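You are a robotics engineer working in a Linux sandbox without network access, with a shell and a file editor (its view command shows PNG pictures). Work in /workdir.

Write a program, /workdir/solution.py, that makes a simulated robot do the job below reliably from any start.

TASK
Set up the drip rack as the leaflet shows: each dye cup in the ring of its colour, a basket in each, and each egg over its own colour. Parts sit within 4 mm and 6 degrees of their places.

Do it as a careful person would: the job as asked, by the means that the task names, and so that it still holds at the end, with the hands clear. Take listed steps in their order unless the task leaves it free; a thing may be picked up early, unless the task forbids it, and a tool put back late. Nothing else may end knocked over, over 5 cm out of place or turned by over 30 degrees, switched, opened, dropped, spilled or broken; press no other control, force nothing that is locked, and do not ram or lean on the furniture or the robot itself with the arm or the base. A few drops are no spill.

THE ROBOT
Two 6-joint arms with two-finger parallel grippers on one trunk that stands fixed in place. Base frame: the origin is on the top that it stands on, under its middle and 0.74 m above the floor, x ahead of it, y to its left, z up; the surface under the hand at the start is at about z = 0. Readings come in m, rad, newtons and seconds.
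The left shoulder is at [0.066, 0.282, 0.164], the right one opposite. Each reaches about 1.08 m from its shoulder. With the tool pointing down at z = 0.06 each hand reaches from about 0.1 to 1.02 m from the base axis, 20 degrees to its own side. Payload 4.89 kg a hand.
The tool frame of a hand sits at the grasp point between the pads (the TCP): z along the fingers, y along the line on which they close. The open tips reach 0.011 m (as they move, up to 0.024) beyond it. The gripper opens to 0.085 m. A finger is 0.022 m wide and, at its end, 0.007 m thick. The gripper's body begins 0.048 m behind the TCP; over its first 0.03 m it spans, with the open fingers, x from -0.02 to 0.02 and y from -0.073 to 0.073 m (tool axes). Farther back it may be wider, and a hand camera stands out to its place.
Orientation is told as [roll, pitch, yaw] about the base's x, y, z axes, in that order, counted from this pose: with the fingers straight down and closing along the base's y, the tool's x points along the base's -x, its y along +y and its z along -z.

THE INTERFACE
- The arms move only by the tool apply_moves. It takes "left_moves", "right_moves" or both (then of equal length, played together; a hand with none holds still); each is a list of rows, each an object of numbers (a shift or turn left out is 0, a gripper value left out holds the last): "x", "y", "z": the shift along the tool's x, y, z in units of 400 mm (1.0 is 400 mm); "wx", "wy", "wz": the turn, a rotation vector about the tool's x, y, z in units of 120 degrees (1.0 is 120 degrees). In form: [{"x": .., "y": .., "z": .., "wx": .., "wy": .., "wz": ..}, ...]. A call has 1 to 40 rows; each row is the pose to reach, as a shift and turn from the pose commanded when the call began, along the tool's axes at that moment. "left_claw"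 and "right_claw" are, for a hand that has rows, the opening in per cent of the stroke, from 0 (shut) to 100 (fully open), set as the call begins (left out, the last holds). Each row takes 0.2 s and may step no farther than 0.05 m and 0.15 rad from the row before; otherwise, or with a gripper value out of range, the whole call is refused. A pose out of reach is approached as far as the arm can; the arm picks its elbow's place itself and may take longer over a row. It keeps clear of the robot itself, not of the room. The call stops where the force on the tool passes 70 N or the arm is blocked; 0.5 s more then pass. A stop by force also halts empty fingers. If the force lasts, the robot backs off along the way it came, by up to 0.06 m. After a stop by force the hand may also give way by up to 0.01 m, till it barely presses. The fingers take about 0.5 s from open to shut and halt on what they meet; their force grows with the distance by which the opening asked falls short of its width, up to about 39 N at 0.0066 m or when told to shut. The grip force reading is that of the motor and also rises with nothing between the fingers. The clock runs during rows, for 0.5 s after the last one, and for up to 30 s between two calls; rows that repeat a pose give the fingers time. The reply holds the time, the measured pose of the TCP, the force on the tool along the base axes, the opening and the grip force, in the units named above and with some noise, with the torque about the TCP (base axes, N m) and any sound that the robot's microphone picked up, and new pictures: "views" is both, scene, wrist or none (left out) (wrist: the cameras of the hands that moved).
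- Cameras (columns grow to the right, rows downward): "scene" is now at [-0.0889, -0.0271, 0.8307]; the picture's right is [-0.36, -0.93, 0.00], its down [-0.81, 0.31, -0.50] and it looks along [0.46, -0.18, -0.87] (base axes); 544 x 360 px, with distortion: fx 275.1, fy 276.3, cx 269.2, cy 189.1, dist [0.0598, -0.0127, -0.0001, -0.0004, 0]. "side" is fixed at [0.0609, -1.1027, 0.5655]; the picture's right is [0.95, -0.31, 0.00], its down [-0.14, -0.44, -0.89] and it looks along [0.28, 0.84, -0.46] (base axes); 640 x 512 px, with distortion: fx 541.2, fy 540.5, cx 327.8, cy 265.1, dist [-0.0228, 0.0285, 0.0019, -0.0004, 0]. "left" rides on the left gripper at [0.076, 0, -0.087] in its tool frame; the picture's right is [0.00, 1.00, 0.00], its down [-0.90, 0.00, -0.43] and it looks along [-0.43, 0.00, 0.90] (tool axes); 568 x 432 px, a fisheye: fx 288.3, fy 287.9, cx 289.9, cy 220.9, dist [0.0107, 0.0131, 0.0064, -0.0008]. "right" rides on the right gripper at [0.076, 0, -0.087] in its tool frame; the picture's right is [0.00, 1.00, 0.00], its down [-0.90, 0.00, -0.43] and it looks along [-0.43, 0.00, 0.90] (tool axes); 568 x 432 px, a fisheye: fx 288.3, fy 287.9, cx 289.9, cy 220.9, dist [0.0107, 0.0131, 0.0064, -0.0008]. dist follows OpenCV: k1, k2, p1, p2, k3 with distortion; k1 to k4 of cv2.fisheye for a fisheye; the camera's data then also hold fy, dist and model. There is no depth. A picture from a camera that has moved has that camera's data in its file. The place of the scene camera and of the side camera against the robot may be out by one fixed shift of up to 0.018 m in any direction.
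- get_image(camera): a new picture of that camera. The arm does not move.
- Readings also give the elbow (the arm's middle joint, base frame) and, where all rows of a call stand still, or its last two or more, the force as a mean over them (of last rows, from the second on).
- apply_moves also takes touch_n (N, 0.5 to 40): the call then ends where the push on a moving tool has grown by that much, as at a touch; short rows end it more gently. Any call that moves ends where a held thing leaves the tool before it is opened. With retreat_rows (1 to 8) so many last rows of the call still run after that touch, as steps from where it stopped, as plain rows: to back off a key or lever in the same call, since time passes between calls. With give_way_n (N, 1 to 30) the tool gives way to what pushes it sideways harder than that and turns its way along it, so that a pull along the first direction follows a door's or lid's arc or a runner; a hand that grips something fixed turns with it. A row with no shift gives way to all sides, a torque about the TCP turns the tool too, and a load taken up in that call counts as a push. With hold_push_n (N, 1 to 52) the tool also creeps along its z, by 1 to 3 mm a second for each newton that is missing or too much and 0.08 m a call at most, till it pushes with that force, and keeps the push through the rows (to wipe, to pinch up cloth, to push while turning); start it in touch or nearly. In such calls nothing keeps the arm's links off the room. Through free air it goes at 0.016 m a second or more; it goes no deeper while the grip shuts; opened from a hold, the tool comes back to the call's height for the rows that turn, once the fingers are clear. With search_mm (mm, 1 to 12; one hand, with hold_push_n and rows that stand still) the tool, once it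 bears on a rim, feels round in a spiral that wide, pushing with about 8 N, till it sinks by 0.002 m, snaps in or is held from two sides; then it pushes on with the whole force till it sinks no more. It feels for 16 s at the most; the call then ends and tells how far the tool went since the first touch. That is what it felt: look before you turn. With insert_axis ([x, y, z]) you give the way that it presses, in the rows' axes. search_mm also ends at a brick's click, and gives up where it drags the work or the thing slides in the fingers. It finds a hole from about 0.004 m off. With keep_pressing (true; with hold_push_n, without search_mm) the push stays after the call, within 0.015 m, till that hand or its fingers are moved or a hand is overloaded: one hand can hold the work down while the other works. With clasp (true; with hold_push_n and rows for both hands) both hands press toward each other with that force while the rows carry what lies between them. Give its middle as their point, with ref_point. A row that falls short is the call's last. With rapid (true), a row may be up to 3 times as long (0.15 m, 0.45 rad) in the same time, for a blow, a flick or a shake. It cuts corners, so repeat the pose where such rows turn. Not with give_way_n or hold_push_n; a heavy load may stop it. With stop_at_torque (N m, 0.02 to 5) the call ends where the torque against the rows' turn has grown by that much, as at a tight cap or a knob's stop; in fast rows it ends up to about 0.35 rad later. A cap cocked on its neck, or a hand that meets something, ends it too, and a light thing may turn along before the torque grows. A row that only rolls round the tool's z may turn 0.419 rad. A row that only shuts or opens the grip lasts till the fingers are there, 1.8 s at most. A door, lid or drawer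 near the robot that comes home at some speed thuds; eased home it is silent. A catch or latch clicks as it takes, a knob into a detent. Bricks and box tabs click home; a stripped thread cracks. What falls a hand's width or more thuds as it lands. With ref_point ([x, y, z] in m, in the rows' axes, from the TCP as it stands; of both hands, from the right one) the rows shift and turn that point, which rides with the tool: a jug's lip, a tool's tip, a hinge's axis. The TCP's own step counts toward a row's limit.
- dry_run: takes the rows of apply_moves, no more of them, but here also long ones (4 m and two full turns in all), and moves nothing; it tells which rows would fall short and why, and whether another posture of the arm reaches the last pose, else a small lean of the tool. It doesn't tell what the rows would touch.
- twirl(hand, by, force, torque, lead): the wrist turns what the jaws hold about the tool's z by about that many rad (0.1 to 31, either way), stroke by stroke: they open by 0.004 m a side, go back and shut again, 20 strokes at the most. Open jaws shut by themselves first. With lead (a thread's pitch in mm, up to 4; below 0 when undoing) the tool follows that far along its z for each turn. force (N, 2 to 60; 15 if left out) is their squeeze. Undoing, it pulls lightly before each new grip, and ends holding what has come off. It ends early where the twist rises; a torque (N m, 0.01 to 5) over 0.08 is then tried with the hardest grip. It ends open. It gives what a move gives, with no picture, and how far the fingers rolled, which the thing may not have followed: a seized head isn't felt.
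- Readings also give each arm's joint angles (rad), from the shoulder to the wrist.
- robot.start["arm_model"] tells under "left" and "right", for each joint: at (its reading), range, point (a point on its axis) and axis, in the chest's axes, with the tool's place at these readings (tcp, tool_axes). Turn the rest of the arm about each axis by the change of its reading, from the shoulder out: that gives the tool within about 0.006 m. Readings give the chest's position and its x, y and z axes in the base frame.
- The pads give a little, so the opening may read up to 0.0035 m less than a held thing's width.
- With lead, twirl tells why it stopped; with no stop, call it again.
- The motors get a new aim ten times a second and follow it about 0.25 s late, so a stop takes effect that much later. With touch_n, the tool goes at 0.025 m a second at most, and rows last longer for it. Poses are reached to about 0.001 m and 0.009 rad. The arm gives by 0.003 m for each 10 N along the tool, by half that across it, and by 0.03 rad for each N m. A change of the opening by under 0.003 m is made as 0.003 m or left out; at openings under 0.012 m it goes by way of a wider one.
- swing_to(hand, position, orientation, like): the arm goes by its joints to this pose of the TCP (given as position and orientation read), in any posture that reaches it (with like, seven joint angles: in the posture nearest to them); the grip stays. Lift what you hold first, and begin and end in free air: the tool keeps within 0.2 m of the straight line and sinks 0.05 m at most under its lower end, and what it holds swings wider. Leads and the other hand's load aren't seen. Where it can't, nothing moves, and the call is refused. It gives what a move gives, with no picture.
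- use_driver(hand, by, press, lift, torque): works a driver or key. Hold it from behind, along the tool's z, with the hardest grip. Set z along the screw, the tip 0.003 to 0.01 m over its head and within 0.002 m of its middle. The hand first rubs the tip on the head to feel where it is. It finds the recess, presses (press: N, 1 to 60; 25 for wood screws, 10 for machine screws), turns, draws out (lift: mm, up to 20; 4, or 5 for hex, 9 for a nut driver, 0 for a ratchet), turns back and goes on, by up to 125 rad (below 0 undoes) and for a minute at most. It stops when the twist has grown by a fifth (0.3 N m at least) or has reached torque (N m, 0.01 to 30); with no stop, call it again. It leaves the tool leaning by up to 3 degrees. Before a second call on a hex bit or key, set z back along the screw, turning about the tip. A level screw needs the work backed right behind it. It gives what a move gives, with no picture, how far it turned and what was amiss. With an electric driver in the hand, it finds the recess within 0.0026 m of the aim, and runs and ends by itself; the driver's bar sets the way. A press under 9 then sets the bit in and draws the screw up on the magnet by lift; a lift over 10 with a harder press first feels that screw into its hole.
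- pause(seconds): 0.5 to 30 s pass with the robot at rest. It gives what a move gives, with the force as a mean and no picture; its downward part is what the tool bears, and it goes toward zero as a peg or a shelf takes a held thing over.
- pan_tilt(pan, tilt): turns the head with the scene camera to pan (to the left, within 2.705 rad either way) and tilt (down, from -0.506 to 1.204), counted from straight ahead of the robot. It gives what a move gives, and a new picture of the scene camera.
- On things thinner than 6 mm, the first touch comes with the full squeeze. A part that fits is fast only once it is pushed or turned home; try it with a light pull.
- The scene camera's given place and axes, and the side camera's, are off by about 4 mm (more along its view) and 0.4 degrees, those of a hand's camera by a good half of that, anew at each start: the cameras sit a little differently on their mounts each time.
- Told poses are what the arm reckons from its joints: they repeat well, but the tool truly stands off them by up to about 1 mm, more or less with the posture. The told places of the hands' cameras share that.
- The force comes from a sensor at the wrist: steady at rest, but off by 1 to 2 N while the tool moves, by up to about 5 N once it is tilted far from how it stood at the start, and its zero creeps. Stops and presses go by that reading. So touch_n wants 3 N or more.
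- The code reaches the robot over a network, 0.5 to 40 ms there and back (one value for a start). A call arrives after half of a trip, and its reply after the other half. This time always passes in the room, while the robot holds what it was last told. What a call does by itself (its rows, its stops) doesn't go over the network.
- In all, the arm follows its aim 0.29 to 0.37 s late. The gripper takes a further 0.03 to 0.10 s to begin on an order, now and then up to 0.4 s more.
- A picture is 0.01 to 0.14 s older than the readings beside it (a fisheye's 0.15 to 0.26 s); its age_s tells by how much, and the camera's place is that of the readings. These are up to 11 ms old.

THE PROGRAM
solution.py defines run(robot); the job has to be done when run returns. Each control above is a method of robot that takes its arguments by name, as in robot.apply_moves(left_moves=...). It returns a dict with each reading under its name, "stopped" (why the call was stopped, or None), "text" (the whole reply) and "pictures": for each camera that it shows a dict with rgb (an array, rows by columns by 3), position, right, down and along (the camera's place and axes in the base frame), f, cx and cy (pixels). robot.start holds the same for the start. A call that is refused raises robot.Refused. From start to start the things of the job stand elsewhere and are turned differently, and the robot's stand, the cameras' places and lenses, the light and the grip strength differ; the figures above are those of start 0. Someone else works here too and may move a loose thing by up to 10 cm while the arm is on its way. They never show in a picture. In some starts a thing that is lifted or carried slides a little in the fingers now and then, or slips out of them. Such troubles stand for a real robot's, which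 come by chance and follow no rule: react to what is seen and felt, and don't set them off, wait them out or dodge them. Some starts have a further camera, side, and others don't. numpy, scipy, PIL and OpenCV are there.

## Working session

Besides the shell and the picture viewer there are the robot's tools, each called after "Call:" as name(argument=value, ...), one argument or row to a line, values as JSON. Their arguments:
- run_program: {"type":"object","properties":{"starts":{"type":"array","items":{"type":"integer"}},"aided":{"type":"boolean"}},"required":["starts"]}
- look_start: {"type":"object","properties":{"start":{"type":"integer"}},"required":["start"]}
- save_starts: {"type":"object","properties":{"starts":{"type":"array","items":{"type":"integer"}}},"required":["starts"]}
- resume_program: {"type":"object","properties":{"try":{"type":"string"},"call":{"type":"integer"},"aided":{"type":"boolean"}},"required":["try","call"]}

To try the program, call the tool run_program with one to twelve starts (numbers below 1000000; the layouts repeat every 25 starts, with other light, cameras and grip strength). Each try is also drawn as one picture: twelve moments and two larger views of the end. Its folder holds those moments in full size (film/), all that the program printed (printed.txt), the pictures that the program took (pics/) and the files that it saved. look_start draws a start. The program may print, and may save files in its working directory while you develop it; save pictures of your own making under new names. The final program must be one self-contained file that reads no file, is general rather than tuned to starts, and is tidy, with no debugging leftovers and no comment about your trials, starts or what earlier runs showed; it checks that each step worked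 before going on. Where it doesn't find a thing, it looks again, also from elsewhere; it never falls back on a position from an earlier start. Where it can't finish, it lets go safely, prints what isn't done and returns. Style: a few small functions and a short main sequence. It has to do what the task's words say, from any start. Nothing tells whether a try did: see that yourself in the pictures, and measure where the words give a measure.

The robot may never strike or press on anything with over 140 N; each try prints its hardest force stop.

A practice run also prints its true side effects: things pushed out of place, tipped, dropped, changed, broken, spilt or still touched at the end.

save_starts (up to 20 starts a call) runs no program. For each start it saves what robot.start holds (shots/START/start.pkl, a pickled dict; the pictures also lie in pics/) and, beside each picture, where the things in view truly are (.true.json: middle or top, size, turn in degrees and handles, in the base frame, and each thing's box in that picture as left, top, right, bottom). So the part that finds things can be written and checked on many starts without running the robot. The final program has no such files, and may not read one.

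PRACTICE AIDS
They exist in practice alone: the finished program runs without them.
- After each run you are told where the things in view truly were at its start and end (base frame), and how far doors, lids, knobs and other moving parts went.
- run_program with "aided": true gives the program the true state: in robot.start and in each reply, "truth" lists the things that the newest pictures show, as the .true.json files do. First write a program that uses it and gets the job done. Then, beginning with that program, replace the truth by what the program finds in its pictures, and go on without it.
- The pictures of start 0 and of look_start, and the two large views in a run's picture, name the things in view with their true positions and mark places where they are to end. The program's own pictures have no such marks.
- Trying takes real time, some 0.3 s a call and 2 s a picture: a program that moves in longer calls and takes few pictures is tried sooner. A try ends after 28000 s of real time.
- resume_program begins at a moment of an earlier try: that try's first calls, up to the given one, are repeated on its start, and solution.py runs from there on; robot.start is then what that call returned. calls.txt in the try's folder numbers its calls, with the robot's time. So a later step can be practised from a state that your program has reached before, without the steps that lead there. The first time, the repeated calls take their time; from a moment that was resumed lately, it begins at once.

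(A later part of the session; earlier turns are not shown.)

```bash
cd /workdir && ls && wc -l src/*.py && cat build.sh stub.py dev.py
```

```text
__pycache__
base0.py
bask.py
build.sh
cam0.py
data.py
dev.py
eggs.py
ev.sh
exp1.py
exp2.py
fin.py
kin0.py
m1.py
m2.py
m3.py
m4.py
m5.py
m6.py
mk_cups.py
mk_tabs.py
pics
plotlay.py
prog.py
raw.py
replay.py
rl.py
runs
shots
solution.py
src
start0
stub.py
sub.py
t1.py
t10.py
t11.py
t12.py
t13.py
t14.py
t15.py
t16.py
t17.py
t18.py
t19.py
t2.py
t20.py
t21.py
t22.py
t23.py
t24.py
t25.py
t26.py
t27.py
t28.py
t29.py
t3.py
t30.py
t31.py
t32.py
t33.py
t34.py
t35.py
t36.py
t37.py
t4.py
t5.py
t6.py
t7.py
t8.py
t9.py
tmp
truth.py
viz.py
   66 src/10_head.py
   93 src/15_shapes.py
  117 src/20_arm.py
  323 src/30_vision.py
  121 src/40_plan.py
  366 src/50_job.py
 1086 total
cat /workdir/src/*.py > /workdir/prog.py
import sys
sys.path.insert(0,'/workdir')
import dev
def run(robot):
    dev.main(robot)
"""dev harness: logs estimates against the truth (never used for control)."""
import sys,pickle,time
import prog
from prog import *
OUT=None
def log(*a):
    print(*a,file=OUT,flush=True)
NAMES={'cup':'%s dye cup','egg':'%s egg'}
class Spy:
    def __init__(s,robot):
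        s.r=robot;s.start=robot.start;s.Refused=robot.Refused;s.n=0;s.truth=[];s.known=[];s.pics=[];s.t=0;s.forces=[]
    def __getattr__(s,name):
        def f(**k):
            r=getattr(s.r,name)(**k);s.n+=1;h='left' if 'left_moves' in k else 'right';s.t=r.get('time',s.t)
            if r.get('stopped'): log('   #%d t%.0f STOP'%(s.n,s.t),r['stopped'][:90],np.round(r[h+'_position'],3),r[h+'_wrist_force'])
            for l in r['text'].split('\n'):
                if 'leant' in l or 'blocked' in l: log('   #%d LEANT'%s.n,l[:120],np.round(r['right_position'],3))
                if 'out of reach' in l: log('   #%d SHORT'%s.n,l[60:230],np.round(r['right_position'],3),np.round(r['right_joint angles'],2))
            snd=[l for l in r['text'].split('\n') if any(w in l.lower() for w in('sound','heard','thud','click','crack'))]
            if snd: log('   #%d t%.0f SOUND'%(s.n,s.t),snd)
            if r.get('pictures'):
                s.truth=r.get('truth') or []
                s.pics.append(dict(n=s.n,t=s.t,truth=s.truth,reply={k:v for k,v in r.items() if k.startswith(('right_','left_'))},hand=list(r['pictures'])[0]))
                left=list(s.known);new=[]
                pairs=sorted(((norm(np.subtract(u['centre'],t['centre'])),i,j) for i,t in enumerate(s.truth) for j,u in enumerate(left) if u['name']==t['name']))
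                ui,uj=set(),set()
                for d,i,j in pairs:
                    if i in ui or j in uj or (d>0.15 and s.truth[i]['name'] in('leaflet','drip basket','white egg')): continue
                    ui.add(i);uj.add(j);t=s.truth[i]
                    if d>0.0025 and not any(w in t['name'] for w in s.busy): log('   #%d t%.0f MOVED'%(s.n,s.t),t['name'],left[j]['centre'],t['centre'],t['tilt'])
                s.known=[u for j,u in enumerate(left) if j not in uj]+list(s.truth)
            return r
        return f
    busy=()
def true_of(spy,p):
    n=NAMES[p.kind.name]%p.colour if p.kind.name in NAMES else 'drip '+p.kind.name
    c=[t for t in spy.truth if t['name']==n]
    return min(c,key=lambda t:norm(p.place-t['centre'])) if c else None
def compare(spy,p):
    t=true_of(spy,p);s='%s %s m%.2f'%(p.colour,p.kind.name,p.match)
    if not t: return s+' at %s tilt %.1f'%(p.place.round(3),tilt(p.pose))
    c=p.place+(p.pose[:3,2]*0.003 if p.kind is BASKET else 0)
    s+=' err %s tilt %.1f/%d'%(((c-t['centre'])*1e3).round(1),tilt(p.pose),t['tilt'])
    if p.kind is BASKET: s+=' dyaw %.1f'%((np.degrees(np.arctan2(p.pose[1,0],p.pose[0,0]))-t['yaw']-90+180)%360-180)
    if p.kind is EGG and 30<tilt(p.pose)<150: s+=' dyaw %.1f'%((np.degrees(np.arctan2(p.pose[1,2],p.pose[0,2]))-t['yaw']+45)%90-45)
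    return s
class DevJob(Job):
    def note(s,what,*a):
        spy=s.arm.robot
        if what in('locate','load','seen','grip'):
            extra=''
            if what=='load':
                extra=' | held '+compare(spy,a[1]).split(' ',3)[3]+' gap %.1f F%.0f'%(s.arm.gap*1e3,s.arm.reply[s.arm.name+'_grip_force'])+(' SLID' if a[2] else '')
            if what=='seen':
                extra=' %s E%.2f views %d'%(a[0].ring,error(a[0],s.goal(a[0].kind,a[0].ring)),len(s.lastviews));spy.pics[-1]['group']=s.lastviews;spy.busy=()
            log('  #%d'%spy.n,what,compare(spy,a[0]),extra)
            spy.pics[-1].setdefault('notes',[]).append((what,a[0].kind.name,a[0].colour,a[0].pose,s.load.pose if s.load else None,a[0].ring))
        elif what=='plan':
            p,col,cost,g,stop,arm=a;spy.busy=(p.colour+' '+('dye cup' if p.kind is CUP else 'egg'),) if p.kind is not BASKET else ('basket',)
            log('#%d t%.0f plan %s %s at %s -> %s %s cost %.1f grip %s lean %.0f'%(spy.n,spy.t,p.colour,p.kind.name,p.place.round(3),col,'REDO' if p.ring else '' if stop is None else 'STAGE %s %s'%(stop[:3,3].round(2),arm.name),cost,g.group,tilt(stance(p)@g.pose,-1)))
        elif what=='aim': log('  aim %.1f drop %.0f'%(a[0],a[1]*1e3))
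        else: log('  #%d'%spy.n,what.upper(),*a)
    def views(s,poses):
        spy=s.arm.robot;k=len(spy.pics);V=super().views(poses);s.lastviews=[p['n'] for p in spy.pics[k:]];return V
    def travel(s,goal):
        try: super().travel(goal)
        except Mishap as e: log('  #%d NOTRAVEL'%s.arm.robot.n,e,goal[:3,3].round(2));raise
    def survey(s):
        t0=time.time();super().survey()
        log('#%d survey %.0fs rack %.2f:'%(s.arm.robot.n,time.time()-t0,s.rack.match),' '.join('%s%s%.2f'%(p.colour[0],p.kind.name[0],p.match) for p in s.parts if not p.ring))
def main(robot,after=None):
    global OUT
    OUT=open('log.txt','w');spy=Spy(robot);jobs=[]
    def make(r):
        jobs.append(DevJob(r));return jobs[0]
    prog.Job=make
    try:
        prog.run(spy)
        if after: after(jobs[0],spy)
    except Exception:
        import traceback;log(traceback.format_exc());print('EXC',traceback.format_exc()[-300:])
    finally:
        prog.Job=Job
        import resource;u=resource.getrusage(0);log('END calls %d t %.0f rss %d MB cpu %.0f s'%(spy.n,spy.t,u.ru_maxrss/1024,u.ru_utime))
        j=jobs[0] if jobs else None
        pickle.dump(dict(pics=spy.pics,mount=j and j.right.camera.mount,rack=j and j.rack and j.rack.pose,slots=j and j.slots),open('log.pkl','wb'))
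```

```bash
cd /workdir && cat src/10_head.py src/15_shapes.py src/20_arm.py
```

```text
"""Set up the drip rack: cups in their rings, a basket in each cup, each egg upright over its colour."""
from collections import Counter
from contextlib import suppress
from dataclasses import dataclass, replace
from functools import cached_property

import cv2
import numpy as np
from scipy import ndimage
from scipy.spatial import cKDTree
from scipy.spatial.transform import Rotation

X, Y, Z = np.eye(3)
DOWN = np.diag([-1.0, 1.0, -1.0, 1.0])      # the tool with its fingers straight down


# ---------------------------------------------------------------- frames

def frame(shift=(0, 0, 0), turn=(0, 0, 0)):
    """4x4 poses from shifts and rotation vectors."""
    shift, turn = np.broadcast_arrays(np.asarray(shift, float), np.asarray(turn, float))
    pose = np.tile(np.eye(4), shift.shape[:-1] + (1, 1))
    pose[..., :3, :3] = Rotation.from_rotvec(turn.reshape(-1, 3).copy()).as_matrix().reshape(turn.shape + (3,))
    pose[..., :3, 3] = shift
    return pose


def about(axis, degrees):
    return frame(turn=np.radians(degrees)[..., None] * axis)


def raised(pose, height):
    return frame(np.asarray(height)[..., None] * Z) @ pose


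def carry(pose, points):
    """Points of a frame, told in the frame that the pose is given in."""
    return points @ np.swapaxes(pose[..., :3, :3], -1, -2) + pose[..., None, :3, 3]


def rotvec(pose):
    return Rotation.from_matrix(pose[..., :3, :3]).as_rotvec()


def turn_between(first, second):
    """Degrees by which two poses are turned against each other."""
    return np.degrees(norm(rotvec(np.linalg.inv(first) @ second)))


def dot(a, b):
    return (a * b).sum(-1)


def norm(a):
    return np.linalg.norm(a, axis=-1)


def unit(a):
    return a / (norm(a)[..., None] + 1e-12)


def tilt(pose, sign=1):
    """Degrees between the z axis of a pose and the vertical."""
    return np.degrees(np.arccos(np.clip(sign * pose[..., 2, 2], -1, 1)))


# ---------------------------------------------------------------- the things of the job

COLOURS = ('red', 'yellow', 'green', 'blue')
RING_PITCH, RING_HEIGHT = 0.088, 0.0497


def grid(*axes):
    return np.stack(np.meshgrid(*axes, indexing='ij'), -1).reshape(-1, len(axes))


def box(low, high, step=0.004):
    return grid(*(np.linspace(a, b, int((b - a) / step) + 2) for a, b in zip(low, high)))


def lathe(radii, heights, count=60):
    """Points of a shape that is round about its z axis."""
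    radii, heights = (np.reshape(a, (-1, 1, 1)) for a in np.broadcast_arrays(radii, heights))
    angles = np.linspace(0, 2 * np.pi, count, endpoint=False)[:, None]
    return (radii * (np.cos(angles) * X + np.sin(angles) * Y) + heights * Z).reshape(-1, 3)


def spun(pose, count):
    return about(Z, np.arange(count) * 360 / count) @ pose


@dataclass(eq=False)
class Kind:
    name: str
    outlines: list      # convex pieces: (points, 1 for a body or -1 for a hole, shade if not the thing's colour)
    skin: np.ndarray    # points all over it
    mark: tuple         # seen from above: height, inner and outer radius, radius at which it is surely past
    rests: np.ndarray   # the poses in which it stays put
    seat: float = 0.0   # height of its frame in the finished rack
    sunk: float = 0.0   # height up to which it is hidden there
    pivot: float = 0.0  # where on its axis lies the point that it rocks about
    round: bool = True  # its outlines don't show a spin about its axis


@dataclass(eq=False)
class Part:
    kind: Kind
    colour: str
    pose: np.ndarray
    match: float = 0.0      # how well the pictures bear it out, 0 to 1
    ring: str = ''          # the ring of the rack that it is in or over

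    @property
    def place(self):
        return self.pose[:3, 3]


def kinds():
    along = np.cos(np.linspace(0, np.pi, 31))
    egg = lathe(0.0212 * np.sqrt(1 - along ** 2) * (1 - 0.09 * along), 0.0277 * along)
    cup = lathe([0.027, 0.033, 0.034], [-0.0375, 0.035, 0.0378])
    tab = box((0.0333, -0.01, 0), (0.0363, 0.01, 0.0295))
    flange, foot = lathe(0.0375, [-0.0025, 0]), lathe(0.0145, -0.018)
    ring = lathe(0.0413, 0)
    lying = frame(0.0215 * Z) @ about(Y, 90)
    return (Kind('ring', [(ring, 1), (lathe(0.0315, 0), -1)], ring, (RING_HEIGHT, 0.0315, 0.0413, 0.046),
                 frame([RING_HEIGHT * Z])),
            Kind('cup', [(cup, 1), (lathe(0.0309, 0.0375), -1, 'bright')],
                 lathe(np.linspace(0.028, 0.034, 16), np.linspace(-0.0375, 0.0375, 16)), (0.045, 0, 0.03, 0.05),
                 np.r_[frame([0.0375 * Z]), spun(frame(0.0305 * Z) @ about(Y, 85), 12)], 0.0555, 0.055),
            Kind('basket', [(flange, 1), (lathe(0.026, 0), -1), (foot, -1)],
                 np.r_[flange, tab, lathe(np.linspace(0.026, 0.0375, 9), 0, 120), lathe([0.029, 0.018], [-0.01, -0.0226])],
                 (0.0226, 0.026, 0.0375, 0.042), frame([0.0226 * Z]), 0.097, 0.088),
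            Kind('egg', [(egg, 1)], egg, (0.025, 0, 0.018, 0.033),
                 np.r_[spun(lying, 6), frame(0.035 * Z) @ about(Y, np.array([0, 180]))], 0.1005, 0.098, -0.008))


RING, CUP, BASKET, EGG = kinds()
SPOKES = carry(spun(np.eye(4), 6), np.linspace((0.02, 0, -0.017), (0.025, 0, -0.009), 4)).reshape(-1, 3)
TAB = np.r_[grid([0.0336, 0.036], [-0.0095, 0.0095], [0, 0.026]), grid([0.0336, 0.036], [-0.0065, 0.0065], [0.029])]
TAB_TOP = grid([0.034], np.linspace(-0.006, 0.006, 5), [0.0275])


def fingertip(opening):
    """How far the fingers reach beyond the TCP."""
    return np.sqrt(0.0575 ** 2 - (opening / 2 - 0.0055) ** 2) - 0.033


def gripper(opening):
    """Balls (x, y, z, radius) that fill the gripper and its camera, in the tool frame."""
    finger = np.r_[grid([-0.01, 0, 0.01], [0.001, 0.006], [-0.001], [0.001]),
                   grid([-0.007, 0, 0.007], [0.0035], [-0.006, -0.013], [0.004]),
                   grid([-0.005, 0.005], [0.007], [-0.022, -0.032], [0.007]),
                   [[0, 0.012, -0.043, 0.014], [0, 0.015, -0.057, 0.017], [0, 0.012, -0.075, 0.021]]]
    side = np.r_[finger + [0, opening / 2, fingertip(opening), 0],
                 [[0, 0.012, -0.068, 0.021], [0, 0.03, -0.08, 0.024], [0, 0.02, -0.1, 0.032]]]
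    return np.r_[side, side * [1, -1, 1, 1], [[0, 0, -0.125, 0.042], [0.05, 0, -0.11, 0.02], [0.076, 0, -0.087, 0.027]]]


# ---------------------------------------------------------------- the arms

UPPER, FORE, SIDEWAYS, WRIST, HAND = 0.425, 0.392, 0.134, 0.1, 0.242      # link lengths
STROKE = 0.085
PARKED = np.array([1.57, -0.45, 1.1, 0.65, 1.57, 0.0])      # joints with the arm folded behind its base
READY = np.array([0.0, -0.25, 1.8, 1.55, 1.57, 0.0])        # joints with the hand high in front of its base


class Arm:
    """Kinematics and moves of one arm. The left arm is the mirror image of the right one."""

    def __init__(self, robot, name):
        model = robot.start['arm_model'][name]
        self.robot, self.name, self.reply, self.camera = robot, name, robot.start, Camera()
        self.mirror = np.array([1, -1 if name == 'left' else 1, 1])
        self.base = np.add(model['point'][0], robot.start['chest position'])
        self.limits = np.delete(model['range'], 2, 0)

    @property
    def pose(self):
        turn = Rotation.from_euler('xyz', self.reply[self.name + '_orientation'])
        return frame(self.reply[self.name + '_position'], turn.as_rotvec()) @ DOWN

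    @property
    def joints(self):
        return np.delete(self.reply[self.name + '_joint angles'], 2)

    @property
    def gap(self):
        return self.reply[self.name + '_finger_gap']

    def at(self, posture):
        return abs(self.joints - posture).max() < 0.1

    def inverse(self, pose):
        """Joints for tool poses, elbow up; NaN where out of reach."""
        x, z = pose[..., :3, 0] * self.mirror, pose[..., :3, 2] * self.mirror
        wrist = (pose[..., :3, 3] - self.base) * self.mirror - HAND * z
        with np.errstate(invalid='ignore'):
            pan = np.arctan2(wrist[..., 1], wrist[..., 0]) - np.arcsin(SIDEWAYS / norm(wrist[..., :2]))
            out = np.stack([np.cos(pan), np.sin(pan), 0 * pan], -1)
            pitch = np.arctan2(-dot(z, out), -z[..., 2])
            link = np.cos(pitch)[..., None] * out - np.sin(pitch)[..., None] * Z
            a, b = dot(wrist - WRIST * link, out), (wrist - WRIST * link)[..., 2]
            elbow = np.arccos((a * a + b * b - UPPER ** 2 - FORE ** 2) / (2 * UPPER * FORE))
            lift = np.arctan2(a, b) - np.arctan2(FORE * np.sin(elbow), UPPER + FORE * np.cos(elbow))
            q = np.stack([pan, lift, elbow, lift + elbow - pitch, np.arccos(dot(z, np.cross(Z, out))),
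                          np.arctan2(dot(x, np.cross(link, z)), -dot(x, link))], -1)
            return np.where(((self.leeway(q) > 0.02) & (elbow > 0.25))[..., None], q, np.nan)

    def leeway(self, q):
        """How far the joints are from the nearest end of a range."""
        return np.minimum(q - self.limits[:, 0], self.limits[:, 1] - q).min(-1)

    def forward(self, q):
        """Tool poses, and the links as (start, end, radius) from the base outward."""
        pan, lift, elbow, wrist1, wrist2, roll = np.moveaxis(q, -1, 0)[..., None]
        out = np.cos(pan) * X + np.sin(pan) * Y
        side = np.cross(Z, out)
        bend = UPPER * (np.sin(lift) * out + np.cos(lift) * Z)
        w1 = bend + FORE * (np.sin(lift + elbow) * out + np.cos(lift + elbow) * Z)
        link = np.cos(lift + elbow - wrist1) * out - np.sin(lift + elbow - wrist1) * Z
        z = np.cross(side, link) * np.sin(wrist2) + side * np.cos(wrist2)
        x = np.cross(link, z) * np.sin(roll) - link * np.cos(roll)
        w2, w3 = w1 + SIDEWAYS * side, w1 + SIDEWAYS * side + WRIST * link
        links = [(0 * out - 0.16 * Z, 0 * out + 0.02 * Z, 0.072), (0.038 * side, 0.158 * side, 0.06),
                 (0.138 * side, bend + 0.138 * side, 0.05), (bend + 0.027 * side, bend + 0.147 * side, 0.055),
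                 (bend, w1, 0.04), (w1 - 0.013 * side, w2, 0.05), (w2, w3, 0.05), (w3 - 0.02 * z, w3 + 0.1 * z, 0.045)]
        pose = frame(self.base + (w3 + HAND * z) * self.mirror)
        pose[..., :3, :3] = np.stack([x * self.mirror, np.cross(z * self.mirror, x * self.mirror), z * self.mirror], -1)
        return pose, [(self.base + a * self.mirror, self.base + b * self.mirror, r) for a, b, r in links]

    def rows(self, poses):
        """Rows for a run of poses, with rotation vectors that go on smoothly past half a turn."""
        steps, rows, last = np.linalg.inv(self.pose) @ poses, [], np.zeros(3)
        for step, turn in zip(steps, rotvec(steps)):
            last = min(turn, turn - 2 * np.pi * unit(turn), key=lambda other: norm(other - last))
            values = np.r_[step[:3, 3] / 0.4, last / np.radians(120)]
            rows.append(dict(zip(('x', 'y', 'z', 'wx', 'wy', 'wz'), values.tolist())))
        return rows

    def call(self, rows, opening=None, **options):
        if opening is not None:
            options[self.name + '_claw'] = float(np.clip(100 * opening / STROKE, 0, 100))
        self.reply = self.robot.apply_moves(**{self.name + '_moves': rows}, **options)
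        return not self.reply['stopped'] and 'leant' not in self.reply['text']

    def follow(self, poses, step=0.035, **options):
        """Move through densely spaced poses. False if the arm met something on the way."""
        lengths = np.maximum(norm(np.diff(poses[:, :3, 3], axis=0)) / step,
                             norm(rotvec(np.linalg.inv(poses[:-1]) @ poses[1:])) / 0.11)
        along = np.r_[0, np.cumsum(lengths)]
        marks = np.linspace(0, along[-1], int(along[-1]) + 2)[1:]
        poses = poses[np.searchsorted(along, marks - 1e-9)]
        return all(self.call(self.rows(run), **options) for run in np.array_split(poses, len(poses) // 24 + 1))

    def straight(self, goal, **options):
        start, share = self.pose, np.linspace(0, 1, 200)[:, None]
        poses = frame(share * (goal - start)[:3, 3]) @ start @ frame(turn=share * rotvec(np.linalg.inv(start) @ goal))
        return self.follow(poses, **options)

    def swing(self, q):
        """Go by the joints to a posture, in stages short enough to keep the path known."""
        stages = int(np.abs(q - self.joints).max() / 0.9) + 1
        for stage in np.linspace(self.joints, q, stages + 1)[1:]:
            pose = self.forward(stage)[0] @ DOWN
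            self.reply = self.robot.swing_to(
                hand=self.name, position=pose[:3, 3].tolist(), like=np.insert(stage, 2, 0).tolist(),
                orientation=Rotation.from_matrix(pose[:3, :3]).as_euler('xyz').tolist())

    def fold(self, posture):
        """Raise the hand above the base, turn the base, and take a posture."""
        self.swing(np.r_[self.joints[0], PARKED[1:5], self.joints[5]])
        self.swing(np.r_[posture[0], PARKED[1:5], posture[5]])
        self.swing(posture)
```

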